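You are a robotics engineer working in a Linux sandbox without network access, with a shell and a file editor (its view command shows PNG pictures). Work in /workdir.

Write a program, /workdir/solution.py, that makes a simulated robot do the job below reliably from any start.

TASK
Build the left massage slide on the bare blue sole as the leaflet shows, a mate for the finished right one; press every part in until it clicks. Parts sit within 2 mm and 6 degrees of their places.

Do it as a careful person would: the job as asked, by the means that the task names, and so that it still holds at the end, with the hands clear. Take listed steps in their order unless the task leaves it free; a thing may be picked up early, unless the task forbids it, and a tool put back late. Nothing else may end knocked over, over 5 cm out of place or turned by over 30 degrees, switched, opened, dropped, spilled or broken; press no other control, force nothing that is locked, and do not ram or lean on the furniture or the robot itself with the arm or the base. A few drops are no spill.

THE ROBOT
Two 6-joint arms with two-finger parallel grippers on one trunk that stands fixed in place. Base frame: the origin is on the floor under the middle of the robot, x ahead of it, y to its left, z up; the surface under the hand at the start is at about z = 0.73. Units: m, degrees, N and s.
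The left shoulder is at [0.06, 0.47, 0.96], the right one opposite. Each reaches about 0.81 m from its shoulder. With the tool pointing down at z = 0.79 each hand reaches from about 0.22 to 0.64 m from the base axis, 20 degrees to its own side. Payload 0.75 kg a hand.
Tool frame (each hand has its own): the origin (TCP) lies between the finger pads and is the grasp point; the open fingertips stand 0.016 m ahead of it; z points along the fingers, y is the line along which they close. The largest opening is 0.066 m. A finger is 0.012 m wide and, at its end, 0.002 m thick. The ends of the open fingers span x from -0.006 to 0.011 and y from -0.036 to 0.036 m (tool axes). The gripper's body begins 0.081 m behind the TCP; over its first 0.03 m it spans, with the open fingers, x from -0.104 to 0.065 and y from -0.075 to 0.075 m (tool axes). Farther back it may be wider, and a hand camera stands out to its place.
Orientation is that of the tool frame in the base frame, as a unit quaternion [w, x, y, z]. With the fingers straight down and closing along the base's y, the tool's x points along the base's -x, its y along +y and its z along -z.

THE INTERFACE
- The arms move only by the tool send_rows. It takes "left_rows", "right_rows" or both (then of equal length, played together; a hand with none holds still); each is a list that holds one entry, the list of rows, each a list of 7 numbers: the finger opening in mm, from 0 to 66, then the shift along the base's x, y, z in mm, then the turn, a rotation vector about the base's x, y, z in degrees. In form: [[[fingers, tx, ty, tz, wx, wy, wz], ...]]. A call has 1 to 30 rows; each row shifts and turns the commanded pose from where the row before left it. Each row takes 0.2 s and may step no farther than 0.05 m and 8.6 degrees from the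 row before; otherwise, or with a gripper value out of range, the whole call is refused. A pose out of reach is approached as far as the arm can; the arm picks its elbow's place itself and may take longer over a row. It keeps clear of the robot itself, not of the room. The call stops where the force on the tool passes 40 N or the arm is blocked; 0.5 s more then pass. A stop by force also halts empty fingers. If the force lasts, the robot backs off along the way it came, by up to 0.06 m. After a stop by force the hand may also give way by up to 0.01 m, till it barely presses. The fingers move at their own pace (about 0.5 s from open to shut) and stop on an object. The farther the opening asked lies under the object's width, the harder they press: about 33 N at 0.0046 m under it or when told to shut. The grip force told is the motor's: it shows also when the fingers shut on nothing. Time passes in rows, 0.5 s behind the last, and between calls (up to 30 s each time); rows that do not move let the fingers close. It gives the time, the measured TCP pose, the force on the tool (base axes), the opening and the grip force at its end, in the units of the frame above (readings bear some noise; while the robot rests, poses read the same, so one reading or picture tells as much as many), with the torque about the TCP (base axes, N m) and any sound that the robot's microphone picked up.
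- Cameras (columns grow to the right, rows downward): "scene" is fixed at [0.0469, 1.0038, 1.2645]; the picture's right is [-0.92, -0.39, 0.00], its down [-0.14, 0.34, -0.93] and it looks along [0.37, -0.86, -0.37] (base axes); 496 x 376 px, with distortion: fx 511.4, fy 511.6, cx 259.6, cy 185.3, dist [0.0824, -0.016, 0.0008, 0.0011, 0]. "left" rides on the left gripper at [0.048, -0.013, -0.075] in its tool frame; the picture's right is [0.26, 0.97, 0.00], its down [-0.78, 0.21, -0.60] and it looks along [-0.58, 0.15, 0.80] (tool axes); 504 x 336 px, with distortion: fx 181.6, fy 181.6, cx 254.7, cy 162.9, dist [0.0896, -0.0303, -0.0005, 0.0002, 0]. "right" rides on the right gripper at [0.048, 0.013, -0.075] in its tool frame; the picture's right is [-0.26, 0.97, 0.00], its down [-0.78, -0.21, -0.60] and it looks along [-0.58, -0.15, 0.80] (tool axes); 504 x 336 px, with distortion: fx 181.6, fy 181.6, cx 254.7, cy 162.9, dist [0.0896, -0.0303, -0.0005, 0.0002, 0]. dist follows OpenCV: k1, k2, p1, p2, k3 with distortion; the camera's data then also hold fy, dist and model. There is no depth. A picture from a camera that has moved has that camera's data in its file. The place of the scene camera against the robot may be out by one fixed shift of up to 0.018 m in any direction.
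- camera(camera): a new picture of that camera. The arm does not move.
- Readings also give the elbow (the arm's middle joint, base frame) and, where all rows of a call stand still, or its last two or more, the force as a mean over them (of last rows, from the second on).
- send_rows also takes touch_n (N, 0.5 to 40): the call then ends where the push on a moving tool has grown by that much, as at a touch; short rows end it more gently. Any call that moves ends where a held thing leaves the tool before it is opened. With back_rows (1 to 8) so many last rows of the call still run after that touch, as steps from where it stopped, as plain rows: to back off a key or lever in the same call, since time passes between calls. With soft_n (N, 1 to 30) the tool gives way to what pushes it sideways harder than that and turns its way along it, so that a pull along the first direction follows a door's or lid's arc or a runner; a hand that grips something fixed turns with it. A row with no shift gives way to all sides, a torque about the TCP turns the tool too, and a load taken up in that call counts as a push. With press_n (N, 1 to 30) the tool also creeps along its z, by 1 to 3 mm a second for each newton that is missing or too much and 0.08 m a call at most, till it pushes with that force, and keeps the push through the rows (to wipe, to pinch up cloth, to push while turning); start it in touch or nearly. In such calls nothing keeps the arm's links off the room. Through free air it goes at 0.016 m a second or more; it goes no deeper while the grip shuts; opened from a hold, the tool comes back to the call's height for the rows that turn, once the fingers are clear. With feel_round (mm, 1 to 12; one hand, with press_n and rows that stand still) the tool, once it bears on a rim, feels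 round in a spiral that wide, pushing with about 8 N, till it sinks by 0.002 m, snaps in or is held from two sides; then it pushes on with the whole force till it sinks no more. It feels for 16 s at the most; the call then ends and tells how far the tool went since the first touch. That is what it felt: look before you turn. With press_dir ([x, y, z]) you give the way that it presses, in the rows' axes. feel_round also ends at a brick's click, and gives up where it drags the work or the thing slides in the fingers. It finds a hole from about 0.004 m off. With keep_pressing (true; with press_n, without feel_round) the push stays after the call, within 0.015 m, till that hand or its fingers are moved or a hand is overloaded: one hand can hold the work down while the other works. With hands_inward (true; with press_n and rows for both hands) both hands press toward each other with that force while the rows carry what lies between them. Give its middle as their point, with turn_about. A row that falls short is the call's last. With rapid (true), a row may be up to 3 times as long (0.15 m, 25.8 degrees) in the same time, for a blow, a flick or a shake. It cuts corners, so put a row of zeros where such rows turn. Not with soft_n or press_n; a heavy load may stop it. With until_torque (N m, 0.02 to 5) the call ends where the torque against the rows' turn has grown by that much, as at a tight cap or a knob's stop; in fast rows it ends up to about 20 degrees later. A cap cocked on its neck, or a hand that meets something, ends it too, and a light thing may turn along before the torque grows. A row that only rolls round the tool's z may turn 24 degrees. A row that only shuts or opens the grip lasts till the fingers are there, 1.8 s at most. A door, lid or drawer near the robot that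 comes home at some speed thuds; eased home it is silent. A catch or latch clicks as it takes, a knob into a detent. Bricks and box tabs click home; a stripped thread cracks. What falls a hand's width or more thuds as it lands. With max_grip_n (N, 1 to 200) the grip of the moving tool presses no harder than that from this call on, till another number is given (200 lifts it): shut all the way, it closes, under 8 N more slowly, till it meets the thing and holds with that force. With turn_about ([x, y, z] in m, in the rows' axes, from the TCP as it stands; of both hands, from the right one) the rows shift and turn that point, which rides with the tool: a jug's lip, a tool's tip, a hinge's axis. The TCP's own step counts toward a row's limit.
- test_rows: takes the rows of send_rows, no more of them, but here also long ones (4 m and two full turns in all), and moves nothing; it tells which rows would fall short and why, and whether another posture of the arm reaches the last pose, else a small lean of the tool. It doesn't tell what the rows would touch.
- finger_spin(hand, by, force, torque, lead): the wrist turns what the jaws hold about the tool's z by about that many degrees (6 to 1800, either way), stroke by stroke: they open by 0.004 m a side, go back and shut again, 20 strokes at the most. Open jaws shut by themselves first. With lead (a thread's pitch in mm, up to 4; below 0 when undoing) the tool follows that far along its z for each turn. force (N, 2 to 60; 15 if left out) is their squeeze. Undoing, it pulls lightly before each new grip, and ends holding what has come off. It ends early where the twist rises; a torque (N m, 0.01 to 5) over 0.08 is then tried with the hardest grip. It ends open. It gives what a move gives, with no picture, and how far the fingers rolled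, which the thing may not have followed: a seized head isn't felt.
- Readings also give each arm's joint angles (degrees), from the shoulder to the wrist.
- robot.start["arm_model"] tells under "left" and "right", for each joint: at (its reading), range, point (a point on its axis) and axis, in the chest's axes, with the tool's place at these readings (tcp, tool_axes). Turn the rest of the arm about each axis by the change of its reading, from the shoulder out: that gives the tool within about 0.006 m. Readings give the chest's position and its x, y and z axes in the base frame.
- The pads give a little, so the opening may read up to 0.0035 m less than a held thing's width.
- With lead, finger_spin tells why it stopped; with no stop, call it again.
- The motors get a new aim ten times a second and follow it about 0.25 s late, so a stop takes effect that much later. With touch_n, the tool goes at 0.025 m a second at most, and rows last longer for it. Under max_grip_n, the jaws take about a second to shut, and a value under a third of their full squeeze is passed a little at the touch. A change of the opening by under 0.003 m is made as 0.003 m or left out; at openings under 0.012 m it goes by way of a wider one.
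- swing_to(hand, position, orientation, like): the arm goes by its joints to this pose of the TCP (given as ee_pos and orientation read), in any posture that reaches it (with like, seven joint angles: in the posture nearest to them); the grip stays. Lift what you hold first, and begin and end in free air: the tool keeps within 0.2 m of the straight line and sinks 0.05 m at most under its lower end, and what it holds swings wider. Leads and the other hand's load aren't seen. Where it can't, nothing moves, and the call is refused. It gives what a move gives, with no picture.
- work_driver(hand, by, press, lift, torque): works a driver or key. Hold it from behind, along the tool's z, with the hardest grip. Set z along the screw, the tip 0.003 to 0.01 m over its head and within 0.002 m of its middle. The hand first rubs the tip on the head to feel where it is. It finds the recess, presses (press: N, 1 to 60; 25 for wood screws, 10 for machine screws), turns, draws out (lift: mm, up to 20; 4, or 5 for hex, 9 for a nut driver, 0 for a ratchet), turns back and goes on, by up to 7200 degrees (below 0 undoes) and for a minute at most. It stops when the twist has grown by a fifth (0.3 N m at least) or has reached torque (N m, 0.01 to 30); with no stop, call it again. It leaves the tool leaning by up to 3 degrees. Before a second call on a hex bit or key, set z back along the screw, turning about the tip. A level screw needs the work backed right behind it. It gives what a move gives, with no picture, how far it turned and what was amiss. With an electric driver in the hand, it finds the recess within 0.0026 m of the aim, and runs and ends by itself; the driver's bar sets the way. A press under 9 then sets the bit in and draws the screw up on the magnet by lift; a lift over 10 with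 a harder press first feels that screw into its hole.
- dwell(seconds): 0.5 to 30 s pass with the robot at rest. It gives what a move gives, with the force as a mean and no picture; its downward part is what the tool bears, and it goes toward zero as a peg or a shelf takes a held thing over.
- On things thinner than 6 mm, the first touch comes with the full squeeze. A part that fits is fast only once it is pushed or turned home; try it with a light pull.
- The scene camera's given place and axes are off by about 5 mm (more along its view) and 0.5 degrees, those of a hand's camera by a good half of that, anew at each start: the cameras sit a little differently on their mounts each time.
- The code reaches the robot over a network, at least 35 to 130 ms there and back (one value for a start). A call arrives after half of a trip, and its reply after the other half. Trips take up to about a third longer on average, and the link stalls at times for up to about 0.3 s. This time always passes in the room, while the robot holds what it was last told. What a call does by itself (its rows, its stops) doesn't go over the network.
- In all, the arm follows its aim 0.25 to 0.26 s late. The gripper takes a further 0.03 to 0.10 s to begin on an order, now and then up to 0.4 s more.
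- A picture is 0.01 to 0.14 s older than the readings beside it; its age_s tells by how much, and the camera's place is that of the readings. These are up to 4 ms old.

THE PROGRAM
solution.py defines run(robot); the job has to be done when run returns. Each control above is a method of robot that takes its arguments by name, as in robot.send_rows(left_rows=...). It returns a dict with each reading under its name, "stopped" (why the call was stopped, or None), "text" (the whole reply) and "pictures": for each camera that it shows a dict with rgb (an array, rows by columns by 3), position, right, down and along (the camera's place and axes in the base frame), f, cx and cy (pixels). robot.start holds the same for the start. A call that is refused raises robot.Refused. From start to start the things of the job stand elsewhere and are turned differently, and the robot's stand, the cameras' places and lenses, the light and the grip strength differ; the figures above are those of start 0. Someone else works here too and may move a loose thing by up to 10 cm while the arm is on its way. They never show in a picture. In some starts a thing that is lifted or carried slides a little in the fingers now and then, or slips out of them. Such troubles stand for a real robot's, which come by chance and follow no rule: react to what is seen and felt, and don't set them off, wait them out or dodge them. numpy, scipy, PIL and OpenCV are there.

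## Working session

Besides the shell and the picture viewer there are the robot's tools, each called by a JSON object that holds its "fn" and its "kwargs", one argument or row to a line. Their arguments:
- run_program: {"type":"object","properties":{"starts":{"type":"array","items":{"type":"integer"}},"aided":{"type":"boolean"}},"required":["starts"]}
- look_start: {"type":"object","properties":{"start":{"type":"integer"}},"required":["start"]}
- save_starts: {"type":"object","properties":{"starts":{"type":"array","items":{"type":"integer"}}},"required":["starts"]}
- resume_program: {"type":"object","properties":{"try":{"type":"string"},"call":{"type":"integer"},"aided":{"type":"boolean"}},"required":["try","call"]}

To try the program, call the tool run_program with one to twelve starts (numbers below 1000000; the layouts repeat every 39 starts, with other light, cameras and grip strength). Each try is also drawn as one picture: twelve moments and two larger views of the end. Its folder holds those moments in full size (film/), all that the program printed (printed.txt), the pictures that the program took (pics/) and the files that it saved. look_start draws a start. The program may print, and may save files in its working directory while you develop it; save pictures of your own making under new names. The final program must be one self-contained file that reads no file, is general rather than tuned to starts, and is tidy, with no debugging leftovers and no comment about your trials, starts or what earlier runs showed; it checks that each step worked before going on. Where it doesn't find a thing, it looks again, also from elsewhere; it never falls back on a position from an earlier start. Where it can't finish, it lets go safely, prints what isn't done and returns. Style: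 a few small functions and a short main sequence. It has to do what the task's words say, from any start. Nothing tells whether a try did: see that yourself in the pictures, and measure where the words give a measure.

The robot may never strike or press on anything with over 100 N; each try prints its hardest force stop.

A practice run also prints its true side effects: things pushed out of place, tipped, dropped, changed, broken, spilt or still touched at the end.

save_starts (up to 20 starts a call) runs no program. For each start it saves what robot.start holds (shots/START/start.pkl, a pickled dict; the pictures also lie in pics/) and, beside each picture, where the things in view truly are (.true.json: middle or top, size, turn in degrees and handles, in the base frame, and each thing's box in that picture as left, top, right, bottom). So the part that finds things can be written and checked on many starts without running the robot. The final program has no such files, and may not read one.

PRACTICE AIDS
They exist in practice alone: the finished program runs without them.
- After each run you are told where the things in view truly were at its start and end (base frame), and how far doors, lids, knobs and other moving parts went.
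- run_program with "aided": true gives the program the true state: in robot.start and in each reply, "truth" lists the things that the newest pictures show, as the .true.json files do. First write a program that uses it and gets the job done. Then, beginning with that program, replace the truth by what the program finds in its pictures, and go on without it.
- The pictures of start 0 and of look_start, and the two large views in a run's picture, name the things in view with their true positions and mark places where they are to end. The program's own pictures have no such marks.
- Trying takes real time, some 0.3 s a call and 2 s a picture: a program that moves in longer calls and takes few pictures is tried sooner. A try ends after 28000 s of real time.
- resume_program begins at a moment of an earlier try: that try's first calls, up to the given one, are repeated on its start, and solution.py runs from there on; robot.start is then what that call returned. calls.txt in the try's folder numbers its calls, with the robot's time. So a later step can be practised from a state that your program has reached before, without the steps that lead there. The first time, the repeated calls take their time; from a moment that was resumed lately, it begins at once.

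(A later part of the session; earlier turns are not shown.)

View /workdir/v/m.png

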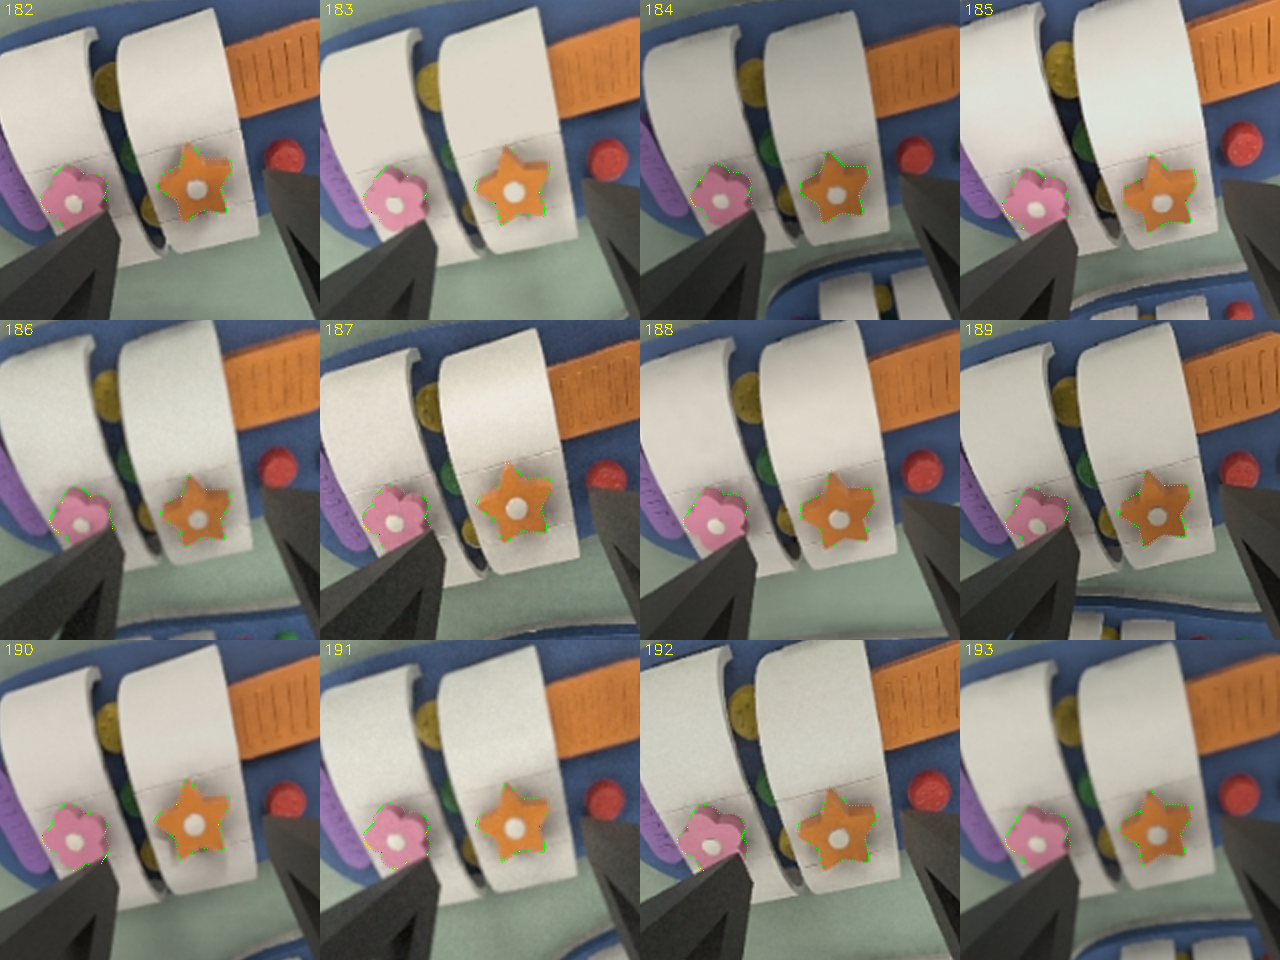

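View /workdir/runs/040_start189/film.png

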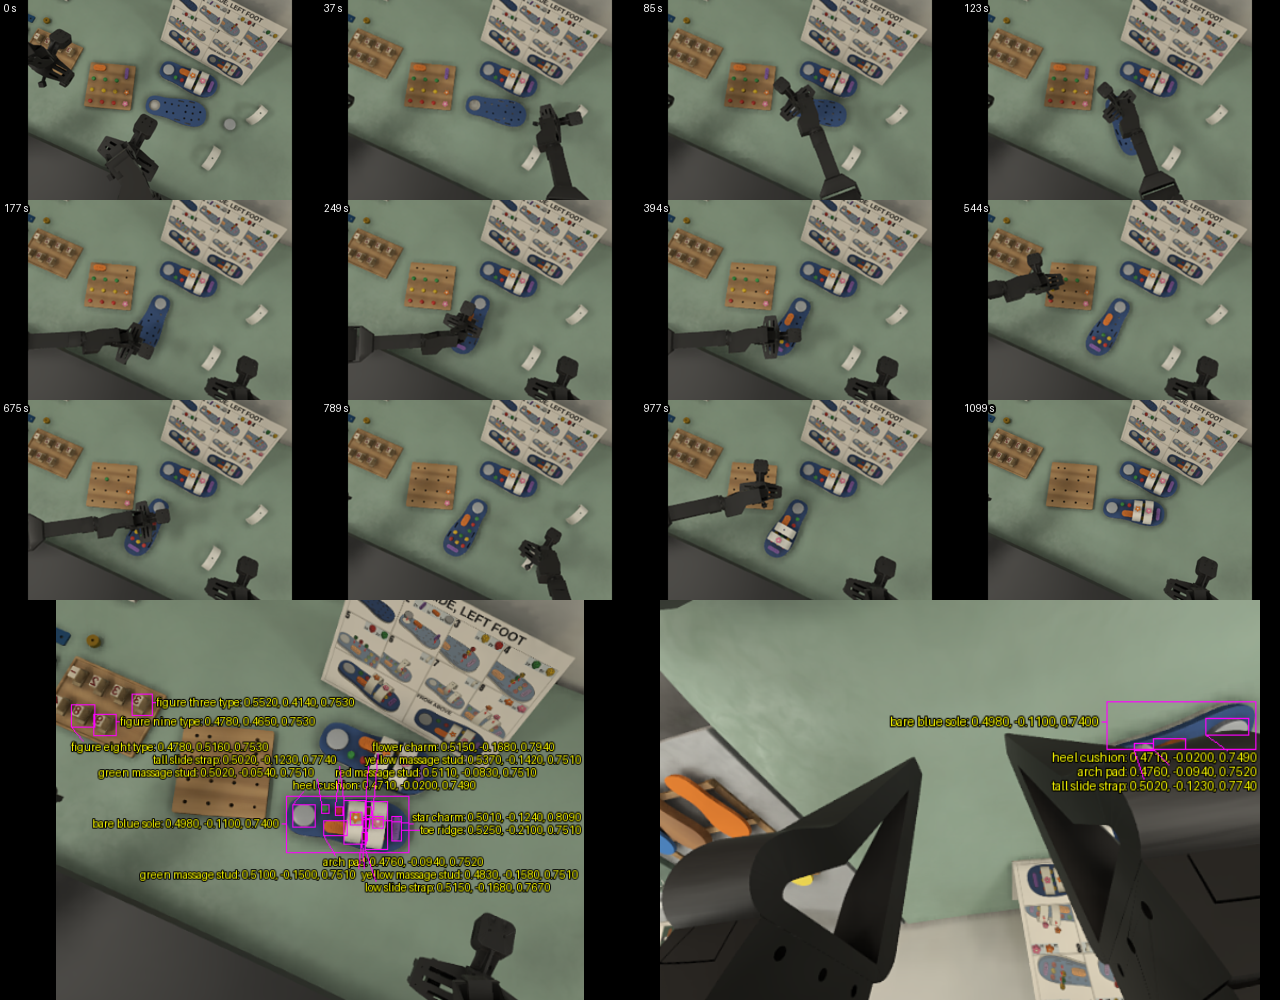

